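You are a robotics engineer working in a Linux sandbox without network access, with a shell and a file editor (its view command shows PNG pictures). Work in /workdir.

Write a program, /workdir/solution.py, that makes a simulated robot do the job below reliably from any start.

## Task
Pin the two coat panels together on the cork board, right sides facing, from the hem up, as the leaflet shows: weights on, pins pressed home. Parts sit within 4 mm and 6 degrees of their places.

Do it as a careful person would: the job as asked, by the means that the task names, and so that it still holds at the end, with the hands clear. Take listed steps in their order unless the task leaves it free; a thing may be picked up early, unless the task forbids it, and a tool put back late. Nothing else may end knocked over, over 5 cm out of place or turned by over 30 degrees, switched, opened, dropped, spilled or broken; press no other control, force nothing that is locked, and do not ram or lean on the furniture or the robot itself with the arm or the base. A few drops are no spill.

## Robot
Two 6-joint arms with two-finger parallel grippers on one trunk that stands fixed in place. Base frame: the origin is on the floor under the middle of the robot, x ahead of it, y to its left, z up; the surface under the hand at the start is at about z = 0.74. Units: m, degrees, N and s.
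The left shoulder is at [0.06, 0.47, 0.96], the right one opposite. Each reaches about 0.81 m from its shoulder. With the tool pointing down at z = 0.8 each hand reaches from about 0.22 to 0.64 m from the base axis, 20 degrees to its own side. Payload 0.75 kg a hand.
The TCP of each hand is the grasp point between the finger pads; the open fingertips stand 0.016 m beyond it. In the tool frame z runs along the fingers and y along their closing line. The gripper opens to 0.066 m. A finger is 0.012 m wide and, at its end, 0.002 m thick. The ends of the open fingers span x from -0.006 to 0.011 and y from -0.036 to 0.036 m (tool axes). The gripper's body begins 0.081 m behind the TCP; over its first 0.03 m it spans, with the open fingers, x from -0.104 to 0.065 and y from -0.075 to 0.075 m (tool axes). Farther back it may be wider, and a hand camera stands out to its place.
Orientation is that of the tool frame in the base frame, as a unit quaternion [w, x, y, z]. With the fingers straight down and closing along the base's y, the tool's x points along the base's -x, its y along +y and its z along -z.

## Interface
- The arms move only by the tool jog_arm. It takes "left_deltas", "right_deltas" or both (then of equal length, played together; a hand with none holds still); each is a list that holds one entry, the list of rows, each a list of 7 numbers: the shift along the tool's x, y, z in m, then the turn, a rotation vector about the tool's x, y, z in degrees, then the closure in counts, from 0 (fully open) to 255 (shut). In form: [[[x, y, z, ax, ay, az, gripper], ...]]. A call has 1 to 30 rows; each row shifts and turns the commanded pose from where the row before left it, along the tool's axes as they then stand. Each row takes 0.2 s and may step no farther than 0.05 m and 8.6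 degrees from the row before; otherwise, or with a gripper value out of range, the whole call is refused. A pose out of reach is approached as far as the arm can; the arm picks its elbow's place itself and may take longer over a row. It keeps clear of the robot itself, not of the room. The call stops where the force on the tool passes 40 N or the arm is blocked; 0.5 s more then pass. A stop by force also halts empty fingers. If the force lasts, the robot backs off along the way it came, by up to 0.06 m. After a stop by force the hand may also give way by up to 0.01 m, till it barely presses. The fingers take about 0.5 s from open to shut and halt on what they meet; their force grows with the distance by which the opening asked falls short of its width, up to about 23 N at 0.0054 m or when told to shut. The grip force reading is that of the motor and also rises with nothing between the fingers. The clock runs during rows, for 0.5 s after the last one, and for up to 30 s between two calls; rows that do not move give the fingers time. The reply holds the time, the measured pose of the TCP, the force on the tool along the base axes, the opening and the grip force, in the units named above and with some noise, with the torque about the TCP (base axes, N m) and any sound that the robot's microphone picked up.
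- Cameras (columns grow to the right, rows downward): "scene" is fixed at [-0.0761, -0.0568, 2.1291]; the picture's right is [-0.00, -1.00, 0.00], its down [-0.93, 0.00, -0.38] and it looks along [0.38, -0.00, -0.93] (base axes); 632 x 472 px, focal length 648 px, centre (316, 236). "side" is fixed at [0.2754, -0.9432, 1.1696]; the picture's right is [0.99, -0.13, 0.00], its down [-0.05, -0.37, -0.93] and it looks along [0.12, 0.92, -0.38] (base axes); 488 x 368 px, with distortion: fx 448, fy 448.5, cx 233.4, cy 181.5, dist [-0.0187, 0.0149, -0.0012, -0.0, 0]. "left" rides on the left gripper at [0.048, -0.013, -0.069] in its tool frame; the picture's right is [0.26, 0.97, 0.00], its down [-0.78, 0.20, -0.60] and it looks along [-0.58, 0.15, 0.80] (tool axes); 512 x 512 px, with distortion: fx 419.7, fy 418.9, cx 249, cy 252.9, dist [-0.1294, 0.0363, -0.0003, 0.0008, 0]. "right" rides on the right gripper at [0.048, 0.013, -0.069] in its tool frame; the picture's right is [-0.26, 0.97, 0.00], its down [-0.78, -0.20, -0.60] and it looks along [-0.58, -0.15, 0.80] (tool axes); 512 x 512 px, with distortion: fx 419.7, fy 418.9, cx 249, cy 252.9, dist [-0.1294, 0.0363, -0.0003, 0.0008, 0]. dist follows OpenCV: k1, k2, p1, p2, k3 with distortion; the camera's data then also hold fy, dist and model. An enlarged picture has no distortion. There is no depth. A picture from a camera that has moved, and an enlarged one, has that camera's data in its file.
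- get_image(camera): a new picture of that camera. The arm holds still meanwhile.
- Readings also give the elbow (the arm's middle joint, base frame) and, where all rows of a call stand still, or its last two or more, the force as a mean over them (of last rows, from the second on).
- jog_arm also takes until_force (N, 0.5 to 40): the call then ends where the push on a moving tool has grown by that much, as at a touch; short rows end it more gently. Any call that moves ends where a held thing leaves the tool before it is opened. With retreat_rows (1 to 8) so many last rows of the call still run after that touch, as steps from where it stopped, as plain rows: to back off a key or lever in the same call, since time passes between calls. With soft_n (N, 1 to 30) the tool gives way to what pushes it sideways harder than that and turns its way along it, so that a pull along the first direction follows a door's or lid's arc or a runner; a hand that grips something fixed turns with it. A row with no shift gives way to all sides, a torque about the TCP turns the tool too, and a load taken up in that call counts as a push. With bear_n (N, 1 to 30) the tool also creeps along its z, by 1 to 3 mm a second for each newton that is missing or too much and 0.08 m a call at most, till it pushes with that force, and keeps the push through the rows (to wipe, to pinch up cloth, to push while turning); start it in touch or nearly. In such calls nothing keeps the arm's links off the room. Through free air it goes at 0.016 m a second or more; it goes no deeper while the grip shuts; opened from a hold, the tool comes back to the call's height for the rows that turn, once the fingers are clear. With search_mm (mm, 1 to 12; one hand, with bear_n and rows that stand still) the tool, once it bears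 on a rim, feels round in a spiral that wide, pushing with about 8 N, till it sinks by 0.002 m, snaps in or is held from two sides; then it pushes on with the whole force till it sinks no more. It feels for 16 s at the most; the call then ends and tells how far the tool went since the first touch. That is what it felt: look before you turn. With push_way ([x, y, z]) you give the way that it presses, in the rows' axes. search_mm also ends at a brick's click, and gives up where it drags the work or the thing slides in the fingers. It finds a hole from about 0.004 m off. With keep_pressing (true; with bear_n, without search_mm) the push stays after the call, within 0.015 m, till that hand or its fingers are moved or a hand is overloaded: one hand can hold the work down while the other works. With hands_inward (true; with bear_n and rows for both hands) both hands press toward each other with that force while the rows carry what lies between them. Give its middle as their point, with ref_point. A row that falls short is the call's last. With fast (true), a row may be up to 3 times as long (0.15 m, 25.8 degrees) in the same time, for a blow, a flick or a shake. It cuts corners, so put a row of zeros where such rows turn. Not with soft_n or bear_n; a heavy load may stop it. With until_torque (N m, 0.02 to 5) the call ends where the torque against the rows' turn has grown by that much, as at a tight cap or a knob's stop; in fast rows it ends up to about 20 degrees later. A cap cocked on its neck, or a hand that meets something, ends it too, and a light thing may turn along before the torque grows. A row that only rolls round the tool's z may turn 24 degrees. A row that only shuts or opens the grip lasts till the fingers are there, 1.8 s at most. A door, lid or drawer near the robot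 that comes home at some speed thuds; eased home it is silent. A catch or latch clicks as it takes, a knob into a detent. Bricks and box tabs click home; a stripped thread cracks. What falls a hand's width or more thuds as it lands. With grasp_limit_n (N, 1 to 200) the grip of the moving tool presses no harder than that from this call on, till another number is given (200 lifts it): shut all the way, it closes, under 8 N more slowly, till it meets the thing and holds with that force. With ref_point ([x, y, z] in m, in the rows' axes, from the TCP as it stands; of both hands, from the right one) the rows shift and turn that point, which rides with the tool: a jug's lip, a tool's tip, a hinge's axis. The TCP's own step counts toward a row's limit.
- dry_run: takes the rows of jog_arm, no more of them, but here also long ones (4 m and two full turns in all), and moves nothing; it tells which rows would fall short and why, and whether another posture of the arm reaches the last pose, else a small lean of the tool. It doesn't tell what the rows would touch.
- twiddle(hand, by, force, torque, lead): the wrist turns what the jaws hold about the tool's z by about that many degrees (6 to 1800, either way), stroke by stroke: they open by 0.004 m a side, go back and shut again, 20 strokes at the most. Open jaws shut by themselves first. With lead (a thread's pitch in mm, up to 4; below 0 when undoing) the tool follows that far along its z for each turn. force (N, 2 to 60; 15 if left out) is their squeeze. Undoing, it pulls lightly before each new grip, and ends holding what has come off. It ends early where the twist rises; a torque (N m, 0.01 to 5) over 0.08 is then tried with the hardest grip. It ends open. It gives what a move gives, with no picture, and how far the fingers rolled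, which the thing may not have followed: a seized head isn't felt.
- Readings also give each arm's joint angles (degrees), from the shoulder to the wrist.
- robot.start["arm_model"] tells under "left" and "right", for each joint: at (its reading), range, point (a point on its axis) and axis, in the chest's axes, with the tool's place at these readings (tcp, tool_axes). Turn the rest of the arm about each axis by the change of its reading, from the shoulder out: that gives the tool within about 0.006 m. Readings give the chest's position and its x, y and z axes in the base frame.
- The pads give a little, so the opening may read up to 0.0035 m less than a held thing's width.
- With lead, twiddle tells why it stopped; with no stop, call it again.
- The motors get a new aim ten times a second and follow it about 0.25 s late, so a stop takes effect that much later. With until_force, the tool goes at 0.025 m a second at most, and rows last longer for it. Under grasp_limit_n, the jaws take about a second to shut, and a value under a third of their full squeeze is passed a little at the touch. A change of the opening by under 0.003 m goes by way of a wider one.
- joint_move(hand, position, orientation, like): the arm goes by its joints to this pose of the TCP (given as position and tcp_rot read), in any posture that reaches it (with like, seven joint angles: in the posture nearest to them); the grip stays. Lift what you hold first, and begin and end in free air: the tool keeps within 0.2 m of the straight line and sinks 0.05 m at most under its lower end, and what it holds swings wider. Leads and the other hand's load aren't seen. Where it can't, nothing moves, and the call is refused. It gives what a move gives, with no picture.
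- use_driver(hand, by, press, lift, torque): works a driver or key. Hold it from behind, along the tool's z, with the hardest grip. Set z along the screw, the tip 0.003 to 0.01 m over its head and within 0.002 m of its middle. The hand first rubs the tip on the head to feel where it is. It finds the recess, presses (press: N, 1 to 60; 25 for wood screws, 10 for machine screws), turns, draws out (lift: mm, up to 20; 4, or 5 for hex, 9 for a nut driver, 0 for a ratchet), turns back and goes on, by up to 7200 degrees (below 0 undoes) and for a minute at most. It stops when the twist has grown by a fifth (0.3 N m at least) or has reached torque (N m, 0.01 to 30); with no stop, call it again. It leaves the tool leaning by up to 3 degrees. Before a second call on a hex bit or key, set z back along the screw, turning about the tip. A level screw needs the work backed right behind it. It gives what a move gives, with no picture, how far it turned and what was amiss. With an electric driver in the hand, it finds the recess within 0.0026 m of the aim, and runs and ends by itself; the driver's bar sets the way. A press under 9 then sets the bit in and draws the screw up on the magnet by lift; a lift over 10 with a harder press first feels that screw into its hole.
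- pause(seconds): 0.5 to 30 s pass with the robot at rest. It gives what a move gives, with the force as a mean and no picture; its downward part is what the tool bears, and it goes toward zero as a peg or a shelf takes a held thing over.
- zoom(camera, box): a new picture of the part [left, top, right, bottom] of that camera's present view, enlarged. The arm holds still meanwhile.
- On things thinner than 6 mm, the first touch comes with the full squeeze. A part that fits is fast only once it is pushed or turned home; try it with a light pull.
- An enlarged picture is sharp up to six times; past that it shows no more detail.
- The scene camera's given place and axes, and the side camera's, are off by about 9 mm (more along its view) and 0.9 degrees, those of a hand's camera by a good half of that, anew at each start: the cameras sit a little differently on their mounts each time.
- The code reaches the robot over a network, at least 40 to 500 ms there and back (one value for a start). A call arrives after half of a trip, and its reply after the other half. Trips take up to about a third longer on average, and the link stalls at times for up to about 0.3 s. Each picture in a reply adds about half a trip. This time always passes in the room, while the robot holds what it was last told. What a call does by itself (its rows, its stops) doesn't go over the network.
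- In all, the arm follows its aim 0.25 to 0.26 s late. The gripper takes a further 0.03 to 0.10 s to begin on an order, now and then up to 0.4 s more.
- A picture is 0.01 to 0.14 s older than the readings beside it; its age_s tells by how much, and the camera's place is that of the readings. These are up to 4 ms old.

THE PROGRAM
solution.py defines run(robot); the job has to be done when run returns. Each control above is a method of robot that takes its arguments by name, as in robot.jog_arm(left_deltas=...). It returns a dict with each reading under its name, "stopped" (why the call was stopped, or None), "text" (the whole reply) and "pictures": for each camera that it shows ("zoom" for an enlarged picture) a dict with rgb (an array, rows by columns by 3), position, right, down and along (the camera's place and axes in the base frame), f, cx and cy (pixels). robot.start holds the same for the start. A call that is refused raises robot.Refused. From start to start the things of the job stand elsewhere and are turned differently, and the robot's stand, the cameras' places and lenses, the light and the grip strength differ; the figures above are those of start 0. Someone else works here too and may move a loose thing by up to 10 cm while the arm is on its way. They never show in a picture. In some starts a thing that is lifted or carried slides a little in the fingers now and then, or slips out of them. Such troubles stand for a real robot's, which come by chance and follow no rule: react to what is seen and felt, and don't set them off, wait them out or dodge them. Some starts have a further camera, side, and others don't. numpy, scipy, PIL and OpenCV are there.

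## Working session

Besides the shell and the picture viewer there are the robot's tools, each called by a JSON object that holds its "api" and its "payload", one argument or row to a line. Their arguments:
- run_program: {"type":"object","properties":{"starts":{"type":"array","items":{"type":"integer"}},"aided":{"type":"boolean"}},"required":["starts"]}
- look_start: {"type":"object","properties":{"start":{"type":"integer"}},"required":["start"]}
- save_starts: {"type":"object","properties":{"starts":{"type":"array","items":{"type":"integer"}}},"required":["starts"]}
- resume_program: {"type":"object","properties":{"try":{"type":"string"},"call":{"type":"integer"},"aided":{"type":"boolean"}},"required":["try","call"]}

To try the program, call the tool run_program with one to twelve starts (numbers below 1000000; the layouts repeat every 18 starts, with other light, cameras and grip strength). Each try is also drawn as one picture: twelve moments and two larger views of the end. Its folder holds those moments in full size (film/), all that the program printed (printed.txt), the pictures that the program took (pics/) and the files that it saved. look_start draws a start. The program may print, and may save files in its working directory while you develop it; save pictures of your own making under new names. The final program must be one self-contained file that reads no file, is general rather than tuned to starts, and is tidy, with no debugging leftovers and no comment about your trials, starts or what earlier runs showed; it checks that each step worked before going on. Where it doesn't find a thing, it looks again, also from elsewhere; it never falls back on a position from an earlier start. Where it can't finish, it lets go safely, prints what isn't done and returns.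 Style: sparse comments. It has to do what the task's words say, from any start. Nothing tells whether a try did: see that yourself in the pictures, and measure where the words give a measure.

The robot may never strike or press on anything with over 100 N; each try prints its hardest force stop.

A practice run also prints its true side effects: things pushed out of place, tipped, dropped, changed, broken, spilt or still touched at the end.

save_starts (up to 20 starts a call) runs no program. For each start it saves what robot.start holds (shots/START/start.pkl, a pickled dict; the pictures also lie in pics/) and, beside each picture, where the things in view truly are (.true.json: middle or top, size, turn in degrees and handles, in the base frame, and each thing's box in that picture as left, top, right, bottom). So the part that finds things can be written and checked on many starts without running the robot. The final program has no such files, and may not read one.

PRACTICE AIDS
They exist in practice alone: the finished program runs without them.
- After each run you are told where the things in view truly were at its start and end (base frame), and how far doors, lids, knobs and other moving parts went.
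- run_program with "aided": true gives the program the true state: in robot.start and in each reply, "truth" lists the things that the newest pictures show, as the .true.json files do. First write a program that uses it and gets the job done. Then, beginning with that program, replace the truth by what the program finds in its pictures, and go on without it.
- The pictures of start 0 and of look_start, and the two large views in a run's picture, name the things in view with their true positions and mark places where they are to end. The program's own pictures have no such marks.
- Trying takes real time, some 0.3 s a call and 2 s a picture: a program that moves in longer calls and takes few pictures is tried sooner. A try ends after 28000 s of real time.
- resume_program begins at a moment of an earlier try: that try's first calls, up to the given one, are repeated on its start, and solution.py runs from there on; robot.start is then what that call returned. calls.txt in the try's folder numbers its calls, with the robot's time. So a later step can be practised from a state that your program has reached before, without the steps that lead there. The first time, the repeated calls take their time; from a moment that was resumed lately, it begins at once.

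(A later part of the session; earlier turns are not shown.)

```bash
cd /workdir && W=260 ./R 056_start79 136 283 "fix|cheapest|seen|board|dump|starts|shown|narrow|wide"; sed -n 140,152p runs/056_start79/calls.txt | cut -c1-200
```

```text
136 inspect brass weight [-114.85 25.18 32.] now [0.02 -0.62 -0.] 0.0
136 WEIGHT [0.02 -0.62 -0.] 0.0
136 STEP 6 set weight 1 True clock 294.8
136 fetch left brass weight 0.137 tilt 0.0 h -8.0
140 inspect brass weight [-45.74 411.97 14.] now [-0.18 0.43 -0.] 0.0
141 l miss [0.7 0.5 0.8] 0.2 F [-2 0 0] o 38.5
142 l miss [-0.4 -0.3 1.1] 0.2 F [-4 0 0] o 38.5
143 l miss [1. 0.5 1.] 0.2 F [-1 0 -1] o 38.5
144 l miss [0.5 0.1 1.] 0.2 F [2 0 0] o 30.4
146 held [-0.2 -0.1 -0.1] [-0.2 0.4 0.] 0.03
148 STOPPED jog_arm stopped in row 1 (left hand): the held thing left the tool; the commanded p
149 held [-2.3 1.8 -0.7] [0.4 9. -0.] 0.024
149 RAISED the brass weight slipped
149 FAILURE the brass weight slipped 
150 TRUTH side [3 1 14] 0/0 front [3 -28 16] 0/0 b[0 234 10]/112 b[0 -1 31]/0 p[-136 -262 2]/90 p[-171 -344 2]/90 p[-76 -275 2]/90 p[-48 -401 2]/90 p[-10 -313 16]/0 p[17 -436 2]/90 p[40 -313 16]/0 p[76 -401 2]/90 p[127 -320 2]/90 board [0. -0.] 0 s[246 110 121
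164 loose b[1 236 14] r[-141 -261 5] r[-10 -312 24]^ r[132 -320 5] w[-53 -403 6] w[70 -399 5] w[-80 -271 5] w[-175 -347 6] w[22 -435 6] w[40 -313 24]^
164 fetch left brass weight 2.552 tilt 75.0 h -8.035
167 inspect brass weight [1.26 235.73 13.94] now [-0.11 -0.07 -0.29] 1.136
168 l miss [-0.1 -0.2 -0.1] 0.1 F [2 -2 -1] o 38.5
169 l miss [-0.2 -0. 0.4] 0.2 F [-3 3 0] o 38.5
170 l miss [-0.1 -0.1 0.6] 0.2 F [-2 3 0] o 30.8
171 STOPPED jog_arm stopped in row 10 (left hand): the held thing left the tool; the commanded 
172 held [1.4 -1.2 -6.1] [-1.2 10. 0.1] 0.024
172 RAISED the brass weight slipped
172 FAILURE the brass weight slipped 
173 TRUTH side [3 1 14] 0/0 front [3 -28 16] 0/0 b[2 243 10]/112 b[0 -1 31]/0 p[-136 -262 2]/90 p[-171 -344 2]/90 p[-76 -275 2]/90 p[-48 -401 2]/90 p[-10 -313 16]/0 p[17 -436 2]/90 p[40 -313 16]/0 p[76 -401 2]/90 p[127 -320 2]/90 board [0. -0.] 0 s[246 110 121
187 loose b[4 245 14] r[-141 -261 5] r[-10 -312 24]^ r[132 -320 5] w[-54 -403 6] w[70 -399 6] w[-80 -271 5] w[-175 -347 5] w[22 -435 6] w[40 -313 24]^
187 fetch left brass weight 2.55 tilt 75.0 h -8.035
190 inspect brass weight [3.91 245.14 13.96] now [0.11 0.03 -0.12] 1.597
191 l miss [0.8 0.2 0.5] 0.1 F [1 0 -1] o 38.7
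192 l miss [-0.3 0.1 -0.4] 0.3 F [3 -3 -2] o 38.7
193 l miss [-0.9 -0.2 -0.8] 0.2 F [-2 2 0] o 30.8
195 held [-0.3 0.2 0.9] [-0.5 0.8 -0.] 0.031
197 STOPPED joint_move stopped (left hand): the held thing left the tool; the commanded pose is no
197 at [-40.78 30.62 100.11 41.27 66.57 59.31] to [-40.78 23.18 99.76 41.44 66.6 59.35] [0.0, 0.3, -0.5]
219 loose b[-7 264 14] r[-141 -261 5] r[132 -320 5] r[-10 -312 24]^ w[-53 -403 6] w[70 -399 6] w[-80 -271 6] w[-175 -347 6] w[22 -435 6] w[40 -313 24]^
219 RAISED there is no way to get hold of a brass weight
219 FAILURE there is no way to get hold of a brass weight 
220 TRUTH side [3 1 14] 0/0 front [3 -28 16] 0/0 b[-5 264 10]/112 b[0 -1 31]/0 p[-136 -262 2]/90 p[-171 -344 2]/90 p[-76 -275 2]/90 p[-48 -401 2]/90 p[-10 -313 16]/0 p[17 -436 2]/90 p[40 -313 16]/0 p[76 -401 2]/90 p[127 -320 2]/90
233 loose b[-7 264 14] r[-141 -261 5] r[-10 -312 24]^ r[132 -320 5] w[-53 -402 6] w[70 -399 6] w[-80 -271 6] w[-175 -347 6] w[22 -435 5] w[40 -313 24]^
233 fetch left brass weight 2.446 tilt 75.0 h -8.035
238 inspect brass weight [-6.71 264.4 13.75] now [0.14 -0.09 0.28] 1.872
239 l miss [-1.2 -0.1 -1.1] 0.4 F [-4 2 -1] o 38.9
240 l miss [1.1 -0.6 0.4] 0.2 F [4 -2 -1] o 38.9
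241 l miss [0.8 -0.2 0.1] 0.2 F [3 0 -1] o 38.9
242 l miss [0.9 -0.1 0.1] 0.2 F [0 1 1] o 30.6
244 held [0.1 0.1 -0.6] [-0.5 1.8 0.] 0.031
266 loose b[-5 -194 14]^ r[-141 -261 5] r[-10 -312 24]^ r[132 -320 5] w[-53 -403 6] w[70 -399 6] w[-80 -271 5] w[-175 -347 5] w[22 -435 6] w[40 -312 24]^
266 fetch right brass weight 0.344 tilt 20.0 h -7.759
269 inspect brass weight [-4.52 -193.65 14.] now [0.56 0.42 -0.] 0.0
270 r miss [-0.2 -0.9 -0.9] 0.2 F [-2 -1 -2] o 38.9
271 r miss [-0.1 0.9 1.4] 0.3 F [-4 -2 0] o 38.9
272 r miss [-1. 0.3 -0.8] 0.4 F [0 1 -2] o 38.9
273 r miss [0. 0.1 -0.5] 0.2 F [0 0 0] o 30.6
275 held [-0. -0.3 0.] [-0. -0.6 0.] 0.031
278 held [-0.1 -0.1 -0.1] [-0.2 0.7 0.] 0.031
279 r miss [0.7 -0.7 2.3] 0.1 F [-3 -4 -1] o 30.6
280 r miss [-0.2 0.5 -0.4] 0.1 F [0 0 -2] o 30.6
283 inspect brass weight [-51.86 16.17 32.] now [-1.5 1.49 -0.] 0.0
283 WEIGHT [-1.5 1.49 -0.] 0.0
283 STEP 7 set weight 2 True clock 637.0
140 306.8 s zoom
141 312.6 s jog_arm
142 314.9 s jog_arm
143 316.4 s jog_arm
144 318.4 s jog_arm
145 320.9 s jog_arm
146 321.3 s zoom
147 324.5 s joint_move
148 325.6 s jog_arm
149 325.9 s zoom
150 327.1 s get_image
151 328.9 s jog_arm
152 331.0 s jog_arm
```

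```bash
cd /workdir && W=260 ./R 056_start74 160 203 "fix|cheapest|seen|board|dump|starts|shown|narrow|wide"; grep -h "held thing left" runs/050*/log.txt | cut -c1-120
```

```text
162 inspect brass weight [-114.9 25.13 32.] now [2.12 -0.59 -0.] 0.0
162 WEIGHT [2.12 -0.59 -0.] 0.0
162 STEP 6 set weight 1 True clock 370.0
162 fetch left brass weight 0.223 tilt 0.0 h -8.0
166 inspect brass weight [-162.75 337.12 14.] now [-0.18 -0.09 0.] 0.0
167 l miss [-0.3 0.8 -0.4] 0.5 F [2 1 0] o 39.3
168 l miss [-2.1 -0.2 -0.7] 0.4 F [-2 2 -2] o 39.3
169 l miss [3.8 -2.8 1.2] 0.5 F [3 0 -1] o 39.3
169 RAISED the left hand missed the brass weight
169 FAILURE the left hand missed the brass weight 
170 TRUTH side [3 0 14] 0/0 front [3 -29 16] 0/0 b[-163 337 13]/0 b[2 -1 31]/0 p[-175 -307 2]/90 p[-163 -406 2]/90 p[-95 -270 2]/90 p[-6 -412 2]/90 p[-14 -286 2]/90 p[49 -398 3]/90 p[41 -262 2]/90 p[77 -391 2]/90 p[124 -322 2]/90 board [0. 0.] 0
186 loose b[-163 337 14]^ r[-19 -285 5] r[121 -317 5] r[-178 -302 6] w[-165 -411 6] w[48 -402 5] w[-90 -269 6] w[-4 -406 5] w[46 -259 5] w[74 -386 5]
186 fetch left brass weight 3.225 tilt 0.0 h -8.0
189 inspect brass weight [-162.63 337.26 14.] now [-0.15 -0.18 -0.] 0.0
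190 l miss [1.4 -0.7 -0.5] 0.1 F [0 0 -1] o 39.3
191 l miss [-1.1 -0.5 -0.2] 0.3 F [-1 -1 -1] o 39.3
192 l miss [1. -0. -0.1] 0.3 F [1 0 0] o 39.3
193 l miss [0.1 0.2 0.2] 0.1 F [0 1 0] o 30.7
195 held [-0.4 0.3 -0.1] [-0.1 0.6 -0.] 0.031
198 held [-0.1 0. -0.1] [0.1 -0. -0.] 0.031
199 l miss [-0.7 0.8 2.9] 0.2 F [-5 6 -2] o 30.7
200 l miss [0.2 -0.5 0.2] 0.2 F [-1 1 -2] o 30.7
203 inspect brass weight [-51.9 16.13 32.] now [0.53 -0.13 -0.] 0.0
203 WEIGHT [0.53 -0.13 -0.] 0.0
203 STEP 7 set weight 2 True clock 466.2
[145 487/75] STOPPED jog_arm stopped in row 1 (left hand): the held thing left the tool; the commanded p
[142 491/71] STOPPED joint_move stopped (left hand): the held thing left the tool; the commanded pose is no
[177 666/68] STOPPED jog_arm stopped in row 9 (left hand): the held thing left the tool; the commanded p
[287 981/113] STOPPED jog_arm stopped in row 7 (right hand): the held thing left the tool; the commanded 
[326 1220/150] STOPPED jog_arm stopped in row 12 (right hand): the held thing left the tool; the commanded
[507 2222/276] STOPPED jog_arm stopped in row 1 (right hand): the held thing left the tool; the commanded 
[683 3212/410] STOPPED jog_arm stopped in row 10 (right hand): the held thing left the tool; the commanded
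[724 3476/448] STOPPED jog_arm stopped in row 1 (right hand): the held thing left the tool; the commanded 
[750 3606/487] STOPPED jog_arm stopped in row 5 (right hand): the held thing left the tool; the commanded 
[837 4408/570] STOPPED jog_arm stopped in row 8 (right hand): the held thing left the tool; the commanded 
[877 4759/615] STOPPED jog_arm stopped in row 10 (right hand): the held thing left the tool; the commanded
[919 5099/649] STOPPED jog_arm stopped in row 10 (right hand): the held thing left the tool; the commanded
```

```bash
cd /workdir && W=230 ./R 056_start82 558 721 "fix|cheapest|seen|board|dump|starts|narrow|wide|loose|shown red|shown brass" | grep -vE "^[0-9]+ shown white pin 0\.[67]" | cut -c1-200; ./K 056_start82 50 135 4 0.6 take
```

```text
558 PIN 7 [0.24 0.47 -0.85] [-0.38 -0.72]
558 shown white pin 0.514 1.0 169 [52.9 -27.4 28.2] [0.7 -0.4 -0.1] [-0.01 -0.01 1.]
558 STEP 14 set pin 7 True clock 1407.9
558 restage right white pin [-52.4 -286.3 5.5] [6.8 124.1 124.1] to [0. -200. 5.5] [73.7 -61.9 -61.9] hold [-11.4 0. 8.4] [0. 110. 0.]
564 inspect white pin [-52.39 -286.25 5.5] now [-4.5 3.53 3.5] 87.056
564 shown white pin 0.45 1.0 97 [-56.9 -282.7 9.] [-177.1 0. -1.] [0.01 0.05 -1.]
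564 RAISED the white pin cannot be gripped as planned
564 restage right white pin [-56.9 -282.7 9.] [-177.1 0. -1.] to [-130. -190. 5.5] [37.9 -104.1 -104.1] hold [9.1 0. -11.7] [0. -50. 0.]
567 inspect white pin [-56.89 -282.73 9.] now [-0.25 -5.87 11.5] 91.154
567 shown white pin 0.363 0.905 135 [-57.1 -288.6 20.5] [73.7 -62. -62.] [-0.99 -0.17 0.]
567 RAISED the white pin is not where it was
567 FAILURE the white pin is not where it was 
568 TRUTH side [4 1 14] 0/0 front [4 -27 16] 0/0 b[1 0 31]/0 b[1 0 31]/0 p[-117 -272 3]/90 p[2 0 20]/0 p[-56 -293 15]/58 p[1 0 20]/0 p[2 0 20]/0 p[1 0 20]/0 p[2 -1 20]/0 p[1 0 20]/1 p[2 0 20]/0 board 
579 restage right white pin [-55.2 -285.7 5.5] [5.6 124.6 124.6] to [0. -200. 5.5] [73.7 -61.9 -61.9] hold [-11.4 0. 8.4] [0. 110. 0.]
582 inspect white pin [-55.19 -285.74 5.5] now [-1.8 -1.1 7.5] 0.122
582 shown white pin 0.469 1.0 108 [-57. -286.8 13.] [5.5 124.7 124.7] [0.09 1. -0.]
583 r miss [2.7 3.3 3.6] 0.5 F [3 4 3] o 17.6
584 r miss [-0.5 -1.5 -0.3] 0.2 F [0 0 -1] o 17.6
585 r miss [0.2 0.5 0.7] 0.1 F [1 2 0] o 18.2
586 r miss [-2.5 -1.3 0.2] 0.8 F [-8 -4 1] o 10.4
587 tug 5.5 [-0.96 -1.54 1.26] 20.586 [1.3, 0.4, -5.2] 10.3
588 tug 5.5 [-0.91 -1.54 1.56] 20.566 [4.7, 1.1, -4.8] 10.3
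594 inspect white pin [-56.99 -286.84 13.] now [-0.99 -0.89 7.5] 10.985
594 shown white pin 0.394 1.0 127 [-58. -287.7 20.5] [6.4 -124.2 -124.2] [-0.1 0.99 0.]
594 crossing [-57.7 -286.9 21.7] [6.4 -124.2 -124.2] True
595 r miss [0.3 0.1 -1.] 0.1 F [2 0 -1] o 16.9
596 r miss [-0.1 -1.1 -0.6] 0.4 F [4 2 -1] o 16.9
597 r miss [0.3 0.2 -0.] 0.2 F [3 2 -2] o 16.9
598 r miss [-0.2 -3. -0.6] 1.5 F [-1 -2 0] o 10.3
600 STOPPED jog_arm stopped in row 30 (right hand): the held thing left the tool; the commanded
600 RAISED the white pin slipped
600 FAILURE the white pin slipped 
601 TRUTH side [4 1 14] 0/0 front [4 -27 16] 0/0 b[1 0 31]/0 b[1 0 31]/0 p[-117 -271 3]/90 p[1 1 20]/0 p[-57 -294 17]/32 p[1 1 20]/0 p[1 0 20]/0 p[1 1 20]/0 p[1 0 20]/0 p[1 1 20]/0 p[1 1 20]/0 board [
612 fetch right white pin 0.979 tilt 44.0 h -0.332
615 inspect white pin [-57. -288.98 24.03] now [2.51 -6.03 -3.53] 82.123
615 shown white pin 0.284 1.0 123 [-54.5 -295. 20.5] [68.1 -71. -71.] [-1. 0.04 -0.]
615 RAISED the white pin is not where it was
615 FAILURE the white pin is not where it was 
616 TRUTH side [4 1 14] 0/0 front [4 -27 16] 0/0 b[1 0 31]/0 b[1 0 31]/0 p[-117 -271 3]/90 p[1 1 20]/0 p[-57 -295 17]/25 p[1 1 20]/0 p[1 0 20]/0 p[1 1 20]/0 p[1 0 20]/0 p[1 1 20]/0 p[1 1 20]/0 board [
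627 fetch right white pin 3.956 tilt 44.0 h -0.332
630 inspect white pin [-57. -288.82 24.03] now [-5.17 -10.14 -3.53] 99.57
630 shown white pin 0.38 0.81 146 [-62.2 -299. 20.5] [41.7 100.9 100.9] [0.71 0.71 -0.]
630 RAISED the white pin cannot be gripped as planned
630 fetch right white pin 0.804 tilt 49.0 h -0.473
632 inspect white pin [-62.17 -298.96 20.5] now [3.1 6.7 3.49] 78.743
632 shown white pin 0.806 1.0 69 [-59.1 -292.3 24.] [-11. 5. -0.1] [0.09 0.19 0.98]
632 RAISED the white pin cannot be gripped as planned
632 fetch right white pin 3.817 tilt 44.0 h -0.332
637 inspect white pin [-59.07 -292.27 23.99] now [5.37 -0.44 -3.49] 99.922
637 shown white pin 0.337 1.0 148 [-53.7 -292.7 20.5] [81.3 -45.7 -45.7] [-0.85 -0.52 0.]
637 RAISED the white pin is not where it was
637 FAILURE the white pin is not where it was 
638 TRUTH side [4 1 14] 0/0 front [4 -27 16] 0/0 b[1 0 31]/0 b[1 0 31]/0 p[-117 -271 3]/90 p[1 1 20]/0 p[-57 -295 17]/25 p[1 1 20]/0 p[1 0 20]/0 p[1 1 20]/0 p[1 0 20]/0 p[1 1 20]/0 p[1 1 20]/0 board [
649 fetch right white pin 7.015 tilt 44.0 h -0.332
652 inspect white pin [-56.68 -288.44 24.05] now [2.44 -3.85 -3.55] 80.064
652 shown white pin 0.322 1.0 117 [-54.2 -292.3 20.5] [84.5 -36.5 -36.5] [-0.73 -0.69 -0.]
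652 RAISED the white pin is not where it was
652 FAILURE the white pin is not where it was 
653 TRUTH side [4 1 14] 0/0 front [4 -27 16] 0/0 b[1 0 31]/0 b[1 0 31]/0 p[-117 -271 3]/90 p[1 1 20]/0 p[-57 -295 17]/25 p[1 1 20]/0 p[1 0 20]/0 p[1 1 20]/0 p[1 0 20]/0 p[1 1 20]/0 p[1 1 20]/0 board [
664 restage right white pin [-57. -289. 24.] [3.2 -8. 0.1] to [0. -200. 5.5] [64.3 -76.6 -76.6] hold [13.6 0. 7.3] [-0. -130. -0.]
667 inspect white pin [-56.99 -289.01 24.03] now [-2.37 -1.68 -0.01] 14.002
667 shown white pin 0.504 0.952 101 [-59.4 -290.7 24.] [-4.1 4. -0.] [0.07 0.07 1.]
667 RAISED the white pin cannot be gripped as planned
667 restage right white pin [-59.4 -290.7 24.] [-4.1 4. -0.] to [0. -200. 5.5] [64.3 -76.6 -76.6] hold [13.6 0. 7.3] [-0. -130. -0.]
670 inspect white pin [-59.36 -290.69 24.01] now [-1.24 -1.25 -3.51] 89.135
670 shown white pin 0.527 0.974 101 [-60.6 -291.9 20.5] [35.3 -106.1 -106.1] [-0.6 0.8 0.]
670 RAISED the white pin cannot be gripped as planned
670 restage right white pin [-60.6 -291.9 20.5] [35.3 -106.1 -106.1] to [0. -200. 5.5] [73.7 -61.9 -61.9] hold [15.2 -0. -3.7] [-0. -110. -0.]
676 inspect white pin [-60.59 -291.95 20.5] now [2.62 0.7 3.52] 83.817
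676 shown white pin 0.429 0.857 133 [-58. -291.2 24.] [-7. -1. -0.1] [-0.02 0.12 0.99]
676 RAISED the white pin cannot be gripped as planned
676 restage right white pin [-58. -291.2 24.] [-7. -1. -0.1] to [0. -200. 5.5] [64.3 -76.6 -76.6] hold [13.6 0. 7.3] [-0. -130. -0.]
682 inspect white pin [-57.97 -291.25 24.02] now [-2.17 -1.07 -3.52] 84.042
682 shown white pin 0.353 0.952 140 [-60.1 -292.3 20.5] [38.2 -103.8 -103.8] [-0.65 0.76 0.]
682 RAISED the white pin is not where it was
682 FAILURE the white pin is not where it was 
683 TRUTH side [4 1 14] 0/0 front [4 -27 16] 0/0 b[1 0 31]/0 b[1 0 31]/0 p[-117 -271 3]/90 p[1 1 20]/0 p[-57 -295 17]/25 p[1 1 20]/0 p[1 0 20]/0 p[1 1 20]/0 p[1 0 20]/0 p[1 1 20]/0 p[1 1 20]/0 board [
694 restage right white pin [-56.8 -288.6 24.] [4.8 -8.7 0.1] to [0. -200. 5.5] [64.3 -76.6 -76.6] hold [13.6 0. 7.3] [-0. -130. -0.]
697 inspect white pin [-56.78 -288.59 24.04] now [-3.09 -4.03 -0.03] 25.527
697 shown white pin 0.822 1.0 91 [-59.9 -292.6 24.] [-14. 8.6 0.1] [0.15 0.24 0.96]
697 RAISED the white pin cannot be gripped as planned
697 restage right white pin [-59.9 -292.6 24.] [-14. 8.6 0.1] to [0. -200. 5.5] [73.7 -61.9 -61.9] hold [-11.4 0. 8.4] [0. 110. 0.]
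701 inspect white pin [-59.87 -292.62 24.01] now [2.32 4. 0.] 19.941
701 shown white pin 0.524 0.929 130 [-57.6 -288.6 24.] [1.8 -3.7 0.1] [-0.06 -0.03 1.]
701 RAISED the white pin cannot be gripped as planned
701 restage right white pin [-57.6 -288.6 24.] [1.8 -3.7 0.1] to [0. -200. 5.5] [64.3 -76.6 -76.6] hold [13.6 0. 7.3] [-0. -130. -0.]
706 inspect white pin [-57.55 -288.63 24.01] now [-1.26 -4.02 -0.01] 13.524
706 RAISED the white pin cannot be gripped as planned
706 restage right white pin [-58.8 -292.6 24.] [-10.1 2.7 0.2] to [0. -200. 5.5] [73.7 -61.9 -61.9] hold [-11.4 0. 8.4] [0. 110. 0.]
711 inspect white pin [-58.81 -292.64 24.] now [0.63 0.76 0.01] 12.492
711 shown white pin 0.57 0.929 124 [-58.2 -291.9 24.] [1.3 -2.4 -0.] [-0.04 -0.02 1.]
711 RAISED the white pin cannot be gripped as planned
711 restage right white pin [-58.2 -291.9 24.] [1.3 -2.4 -0.] to [0. -200. 5.5] [64.3 -76.6 -76.6] hold [13.6 0. 7.3] [-0. -130. -0.]
716 inspect white pin [-58.19 -291.88 24.01] now [-0.01 -0.17 -0.02] 11.975
716 RAISED the white pin cannot be gripped as planned
716 RAISED it is not clear how the white pin lies
716 FAILURE it is not clear how the white pin lies 
717 TRUTH side [4 1 14] 0/0 front [4 -27 16] 0/0 b[1 0 31]/0 b[1 0 31]/0 p[-117 -271 3]/90 p[1 1 20]/0 p[-57 -295 17]/25 p[1 1 20]/0 p[1 0 20]/0 p[1 1 20]/0 p[1 0 20]/0 p[1 1 20]/0 p[1 1 20]/0 board [
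717 STEP 15 set pin 8 False clock 1868.1
721 TRUTH side [4 1 14] 0/0 front [4 -27 16] 0/0 b[1 0 31]/0 b[1 0 31]/0 p[-117 -271 3]/90 p[1 1 20]/0 p[-57 -295 17]/25 p[1 1 20]/0 p[1 0 20]/0 p[1 1 20]/0 p[1 0 20]/0 p[1 1 20]/0 p[1 1 20]/0
721 END False snaps 7
```

View /workdir/tmp/m.png

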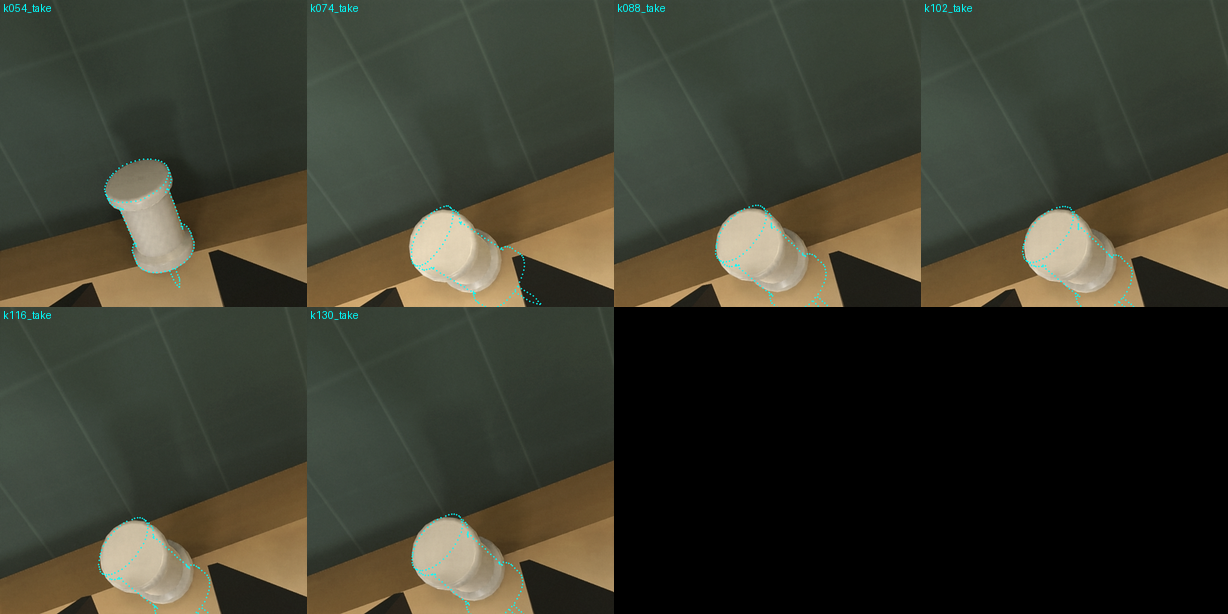

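```bash
cd /workdir && cat off.py tmp/ed.py; ls tmp/*.py; ls runs/056_start82 | head -50; ls runs/05[06]*/c*inspect.pkl | wc -l
```

```text
"""offline helpers"""
import glob, json, os, pickle, sys
import numpy as np
from PIL import Image
src = ''.join(open(f).read() for f in sorted(glob.glob('/workdir/src/[a-z]_*.py')))
open('/workdir/tmp/lib.py', 'w').write(src)
exec(compile(src, '/workdir/tmp/lib.py', 'exec'))
np.set_printoptions(precision=2, suppress=True, linewidth=220)
def log(*a): print(*[round(float(v), 3) if isinstance(v, (float, np.floating)) else v for v in a])
def show(T): return '%s %s' % ((T[:3, 3] * 1000).round(1), np.degrees(turn_of(T)).round(1))
def keep(*a, **k): pass
def pic(f):
    d = json.load(open(f[:-4] + '.json')); d['rgb'] = np.array(Image.open(f).convert('RGB')); return d
class Replay:
    def __init__(s, run):
        s.files = [f for f in sorted(glob.glob(run + '/pics/*.png')) if '/000_' not in f]
        s.robot = s; s.start = {'pictures': {'scene': pic(run + '/pics/000_scene.png')}}
    def picture(s, cam, box=None): return View(pic(s.files.pop(0)))
def save(name, img, k=1):
    im = Image.fromarray(np.clip(img, 0, 255).astype(np.uint8))
    if k != 1: im = im.resize((int(im.width * k), int(im.height * k)), Image.BICUBIC)
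    im.save('/workdir/tmp/' + name)
def dots(view, pts, k=1, img=None, col=(0, 255, 255), r=1):
    img = cv2.resize(view.rgb, None, fx=k, fy=k, interpolation=cv2.INTER_CUBIC) if img is None else img
    for p in view.project(pts):
        cv2.circle(img, tuple(np.round(((p + .5) * k - .5)).astype(int).tolist()), r, col, -1)
    return img
def tile(ims, cols):
    h = max(i.shape[0] for i in ims); w = max(i.shape[1] for i in ims)
    M = np.zeros((h * ((len(ims) + cols - 1) // cols), w * cols, 3), np.float32)
    for k, i in enumerate(ims): M[k // cols * h:k // cols * h + i.shape[0], k % cols * w:k % cols * w + i.shape[1]] = i
    return M
def unpickle(path):
    u = pickle.Unpickler(open('/workdir/runs/' + path, 'rb')); u.persistent_load = lambda n: None if n == 'robot' else globals()[n]
    return u.load()[0]

def case(*a): pass
Arm.skew = np.zeros(3)
def uncase(path):
    packed, r, kind, colour, pose = pickle.load(open(path, 'rb')); views = []
    for d in packed:
        v = View(dict(rgb=d['rgb'], f=1, cx=0, cy=0, right=X, down=Y, along=Z, position=X)); d.pop('rgb'); v.__dict__.update(d); views.append(v)
    room = Room.__new__(Room); room.__dict__.update(r)
    return views, room, globals()[kind](colour, pose)

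class FakeRobot:
    Refused = KeyError
    def __init__(s, run):
        s.files = [f for f in sorted(glob.glob('/workdir/runs/' + run + '/pics/*.png')) if '/000_' not in f]
        s.start = {'pictures': {'scene': pic('/workdir/runs/' + run + '/pics/000_scene.png')}}
    def get_image(s, camera): return dict(text='', pictures={camera: pic(s.files.pop(0))})
    def zoom(s, camera, box): return dict(text='', pictures={'zoom': pic(s.files.pop(0))})
def first_views(run):
    o = Overhead(Rig(FakeRobot(run))); return o.find_mat()[1]
def sub(f, a, b):
    s = open('/workdir/src/'+f).read(); assert s.count(a) == 1, (f, a, s.count(a)); open('/workdir/src/'+f,'w').write(s.replace(a, b))
def cut(f, a, b, new):
    """replaces from a up to (not including) b"""
    s = open('/workdir/src/'+f).read(); i = s.index(a); j = s.index(b, i + 1) if b else len(s)
    open('/workdir/src/'+f,'w').write(s[:i] + new + s[j:])
tmp/bias.py
tmp/e1.py
tmp/e2.py
tmp/e3.py
tmp/e4.py
tmp/e43.py
tmp/e44.py
tmp/e45.py
tmp/e5.py
tmp/e6.py
tmp/e7.py
tmp/e8.py
tmp/ed.py
tmp/fake.py
tmp/lib.py
tmp/lying.py
tmp/plan_w.py
tmp/q.py
tmp/reach.py
tmp/reach2.py
tmp/stand.py
tmp/strokes.py
tmp/t1.py
tmp/t10.py
tmp/t11.py
tmp/t12.py
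tmp/t13.py
tmp/t2.py
tmp/t20.py
tmp/t21.py
tmp/t22.py
tmp/t23.py
tmp/t2b.py
tmp/t3.py
tmp/t4.py
tmp/t5.py
tmp/t6.py
tmp/t7.py
tmp/t8.py
tmp/t9.py
c054_inspect.pkl
c074_inspect.pkl
c088_inspect.pkl
c102_inspect.pkl
c116_inspect.pkl
c130_inspect.pkl
c144_glance.pkl
c148_glance.pkl
c166_glance.pkl
c170_glance.pkl
c173_glance.pkl
c197_glance.pkl
c201_glance.pkl
c208_glance.pkl
c210_glance.pkl
c216_glance.pkl
c219_glance.pkl
c231_glance.pkl
c235_glance.pkl
c238_glance.pkl
c248_inspect.pkl
c254_held.pkl
c257_held.pkl
c262_inspect.pkl
c266_inspect.pkl
c272_held.pkl
c275_held.pkl
c280_inspect.pkl
c286_inspect.pkl
c294_held.pkl
c301_sight.pkl
c311_check.pkl
c317_inspect.pkl
c325_held.pkl
c331_sight.pkl
c341_sight.pkl
c353_check.pkl
c359_inspect.pkl
c365_held.pkl
c373_sight.pkl
c385_sight.pkl
c396_check.pkl
c402_inspect.pkl
c407_held.pkl
c415_sight.pkl
c425_check.pkl
c431_inspect.pkl
c436_held.pkl
c444_sight.pkl
c453_sight.pkl
335
```

```bash
cd /workdir && W=200 ./R 056_start88 498 724 "fix|cheapest|seen|board|dump|starts|shown|loose|[lr] miss" | cut -c1-150 | grep -v "poise"
```

```text
498 PIN 6 [-0.02 0.14 -0.84] [0.36 -0.61]
498 STEP 13 set pin 6 True clock 1014.7
498 restage right white pin [58.3 -463.7 -3.5] [82.8 41.9 41.9] to [0. -200. 5.5] [64.3 -76.6 -76.6] hold [-11.9 0. 4.] [0. 90. 0.]
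504 inspect white pin [58.32 -463.71 -3.5] now [-2.38 2.11 3.5] 90.253
504 RAISED the white pin is not where it was
504 FAILURE the white pin is not where it was 
505 TRUTH side [2 1 14] 0/0 front [2 -28 16] 0/0 b[0 0 31]/0 b[0 -1 31]/0 p[0 -1 20]/1 p[0 0 20]/0 p[-1 0 20]/0 p[-1 0 20]/0 p[0 0 20]/0 p[26 -382 3]/
522 narrow panel 0.67 [-0.2 0.1 0.] [0. -0. 0.2]
522 wide panel 0.991 [0.1 0.5 -0.] [0. 0. 0.1]
522 restage right white pin [21.6 -384.3 5.5] [78.7 -52. -52.] to [0. -200. 5.5] [64.3 -76.6 -76.6] hold [7.5 17.8 -0.] [0. -127.3 127.3]
525 inspect white pin [21.6 -384.32 5.5] now [-0.58 0.05 -0.] 0.601
529 tug 5.5 [-2.12 -0.06 1.38] 30.744 [3.6, -0.3, -1.0] 16.0
530 tug 5.5 [-2.43 -0.07 1.86] 30.734 [-0.2, 1.6, -0.5] 16.0
535 inspect white pin [21.02 -384.26 5.5] now [-2.12 -0.12 0.] 1.885
535 crossing [20.5 -383.7 2.4] [79.5 -50.1 -50.1] False
535 RAISED the white pin does not hang in the block
535 restage right white pin [20.5 -383.7 2.4] [79.5 -50.1 -50.1] to [0. -200. 5.5] [64.3 -76.6 -76.6] hold [0.5 17.8 -0.] [90. 0. 0.]
539 inspect white pin [20.51 -383.71 2.35] now [-1.94 -0.33 3.15] 0.823
544 tug 5.5 [0.94 0.01 4.42] 14.903 [2.9, 0.5, -2.1] 16.3
545 tug 12.0 [1.14 -0.08 11.75] 14.86 [5.1, 0.5, -1.1] 16.3
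547 held [1.1 -0.5 -0.3] [0.3 -0.5 0.] 0.016
551 held [-0.2 0.1 0.2] [0.3 -0.2 -0.] 0.016
555 fetch right white pin 0.843 tilt 49.0 h -0.473
560 inspect white pin [0. -200. 5.5] now [0.8 0.23 0.] 1.073
565 held [-0.3 0.1 -0.9] [0.7 7.1 -0.] 0.01
574 hole 0.792 [-0.14 0.19 -0.29]
574 hole 1.0 [-0.29 0.22 0.09]
574 sight [0.5 0.1 -0.2] [0. -5.8 -0.] point [2.73 2.61 11.68] axis [-3.09 -5.13]
581 press 0.5 [0.65 0.58 9.63] [-7.2, -5.9, 7.4]
582 RAISED the pin does not go into its hole
582 REFUSED joint_move it found no way there; nothing moved
586 hole 0.792 [-0.2 0.44 -0.55]
586 hole 0.958 [-0.3 0.09 -0.12]
586 sight [0.4 -0.2 0.1] [-0.5 -3.3 0.] point [1.78 1.33 9.55] axis [-2.2 -2.72]
593 press 0.5 [0.48 0.72 5.62] [-10.1, -7.3, 5.6]
594 press 3.0 [0.79 1.42 5.61] [-9.8, -6.5, 8.7]
595 press 5.0 [1.07 1.86 5.43] [-1.1, -0.1, 9.6]
596 RAISED the pin does not go into its hole
596 REFUSED joint_move it found no way there; nothing moved
600 hole 0.792 [0.63 1.55 0.03]
600 hole 1.0 [0.05 0.4 0.51]
600 sight [-0.9 0.1 0.6] [-0.3 -0.8 -0.] point [1.55 -0.07 11.56] axis [-1.09 -0.76]
609 press 0.5 [1.35 1.3 9.94] [-10.3, -7.8, 7.9]
610 RAISED the pin does not go into its hole
610 REFUSED joint_move it found no way there; nothing moved
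614 hole 0.75 [0.13 0.59 -0.13]
614 hole 1.0 [-0.06 0.14 0.12]
614 sight [0.8 -0. -0.5] [0.9 0.1 -0.] point [4.33 -0.19 12.12] axis [0.3 -0.88]
623 press 0.5 [-0.05 1.2 9.7] [-5.3, -3.5, 7.0]
624 RAISED the pin does not go into its hole
624 FAILURE the pin does not go into its hole 
625 TRUTH side [3 2 14] 0/0 front [2 -28 16] 0/0 b[0 0 31]/0 b[1 -1 31]/0 p[0 -1 20]/0 p[0 0 20]/0 p[-1 0 20]/0 p[-1 0 20]/0 p[0 0 20]/0 p[1 1 38]/7 p
647 narrow panel 0.612 [-0.3 0.1 0.] [0. -0. 0.]
647 wide panel 1.0 [0.7 1. -0.] [-0. 0. 0.4]
649 narrow panel 0.602 [-0.2 0.2 0.] [0. 0. 0.]
649 wide panel 1.0 [0.8 1. -0.] [-0. 0. 0.4]
649 push left [19.97 30.2 18.11] [16.76 24.01 18.11] 25.0
660 narrow panel 0.739 [-0.1 -0.2 0.] [0. 0. -0.]
660 wide panel 0.99 [0.6 0.4 -0.] [-0. 0. 0.1]
660 restage right white pin [1.5 -196.3 5.5] [65.2 -75.3 -75.3] to [0. -160. 5.5] [64.3 -76.6 -76.6] hold [11.9 0. -3.] [-0. -90. -0.]
663 inspect white pin [1.46 -196.28 5.5] now [0.03 -0.03 0.] 0.01
669 held [0.1 0.1 -0.1] [0.1 2. 0.] 0.01
672 held [-0. 0. 0.] [-0. -0. 0.] 0.01
676 fetch right white pin 0.794 tilt 49.0 h -0.473
681 inspect white pin [0. -160. 5.5] now [0.73 0.21 0.] 0.111
686 held [-0.2 -0.1 -0.7] [0.8 6. -0.] 0.01
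695 hole 0.833 [-0.17 0.01 -0.24]
695 hole 1.0 [-0.39 0.26 -0.01]
695 sight [0.5 0. -0.1] [-0.3 -5.1 0.] point [2.83 1.56 10.94] axis [-3.21 -4.18]
708 press 0.5 [0.2 0.99 9.7] [-7.2, -5.3, 7.8]
709 RAISED the pin does not go into its hole
709 REFUSED joint_move it found no way there; nothing moved
713 hole 0.833 [0.27 0.74 -0.11]
713 hole 0.917 [-0.29 0.3 0.15]
713 sight [-0.2 -0. 0.4] [0.3 -2.7 0.] point [4.28 0.41 15.1] axis [-1.83 -2.53]
717 press 0.5 [0.09 0.69 5.27] [-8.3, -5.9, 3.9]
718 press 3.0 [1.12 1.06 5.] [-4.5, -4.4, 6.5]
719 press 5.0 [0.36 0.68 1.63] [-1.1, -0.2, 6.3]
720 NOTE jog_arm ['heard: snap']
720 press 7.0 [-0.33 -0.16 0.08] [3.3, 2.1, 6.2]
724 PIN 7 [0.1 0.39 0.88] [0.32 -0.59]
724 STEP 14 set pin 7 True clock 1463.2
```

```bash
cd /workdir && ./K 056_start88 565 715 4 0.75 "_[ab]\.|565_held|686_held"; grep -E "poise|press" runs/056_start88/log.txt | awk -F'[][ ]' '$2>=574 && $2<=720' | tr -s ' ' | sed -E 's/^\[([0-9]+) [0-9\/]+\]/\1/; s/\[ /[/g; s/ \]/]/g' | cut -c1-60 | paste - - 
```

```text
576 poise [2.34 0.76 3.25]	577 poise [-1.88 0.5 -0.92]
578 poise [-1.64 -0.89 -3.05]	579 poise [0.28 -0.84 -0.83]
580 poise [0.11 -0.53 0.79]	581 press 0.5 [0.65 0.58 9.63] [-7.2, -5.9, 7.4]
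588 poise [1.81 0.22 -0.72]	589 poise [-0.67 -0.26 -1.33]
590 poise [-1.88 0.15 0.45]	591 poise [-0.83 0.11 0.36]
592 poise [0.64 0.3 0.2]	593 press 0.5 [0.48 0.72 5.62] [-10.1, -7.3, 5.6]
594 press 3.0 [0.79 1.42 5.61] [-9.8, -6.5, 8.7]	595 press 5.0 [1.07 1.86 5.43] [-1.1, -0.1, 9.6]
602 poise [0.16 -0.59 -0.19]	603 poise [0.06 1.01 -0.08]
604 poise [0.42 -1.12 0.99]	605 poise [1.56 0.39 0.56]
606 poise [2.15 1.19 2.74]	607 poise [0.86 0.39 0.71]
608 poise [0.61 -0.39 -0.02]	609 press 0.5 [1.35 1.3 9.94] [-10.3, -7.8, 7.9]
616 poise [0.12 -0.22 -1.71]	617 poise [-0.73 -1.08 -0.2]
618 poise [2.03 2.03 4.43]	619 poise [-0.87 -1.38 -2.72]
620 poise [1.5 -0.12 -0.11]	621 poise [1.23 0.44 1.66]
622 poise [0.06 0.04 -1.25]	623 press 0.5 [-0.05 1.2 9.7] [-5.3, -3.5, 7.0]
697 poise [-2.61 -1.02 -3.93]	698 poise [1.04 0.02 0.35]
699 poise [-0.85 -0.09 0.35]	700 poise [-0.65 1.54 0.03]
701 poise [-1.39 -0.6 -0.85]	702 poise [1.43 -1.44 0.04]
703 poise [2.1 3.54 4.96]	704 poise [2.44 -0.59 -0.09]
705 poise [-1.59 -2.92 -1.23]	706 poise [-1.07 -0.24 -0.4]
707 poise [0.29 0.05 -1.]	708 press 0.5 [0.2 0.99 9.7] [-7.2, -5.3, 7.8]
715 poise [-0.44 -0.08 -1.1]	716 poise [0.4 0.22 -0.54]
717 press 0.5 [0.09 0.69 5.27] [-8.3, -5.9, 3.9]	718 press 3.0 [1.12 1.06 5.] [-4.5, -4.4, 6.5]
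719 press 5.0 [0.36 0.68 1.63] [-1.1, -0.2, 6.3]	720 press 7.0 [-0.33 -0.16 0.08] [3.3, 2.1, 6.2]
```

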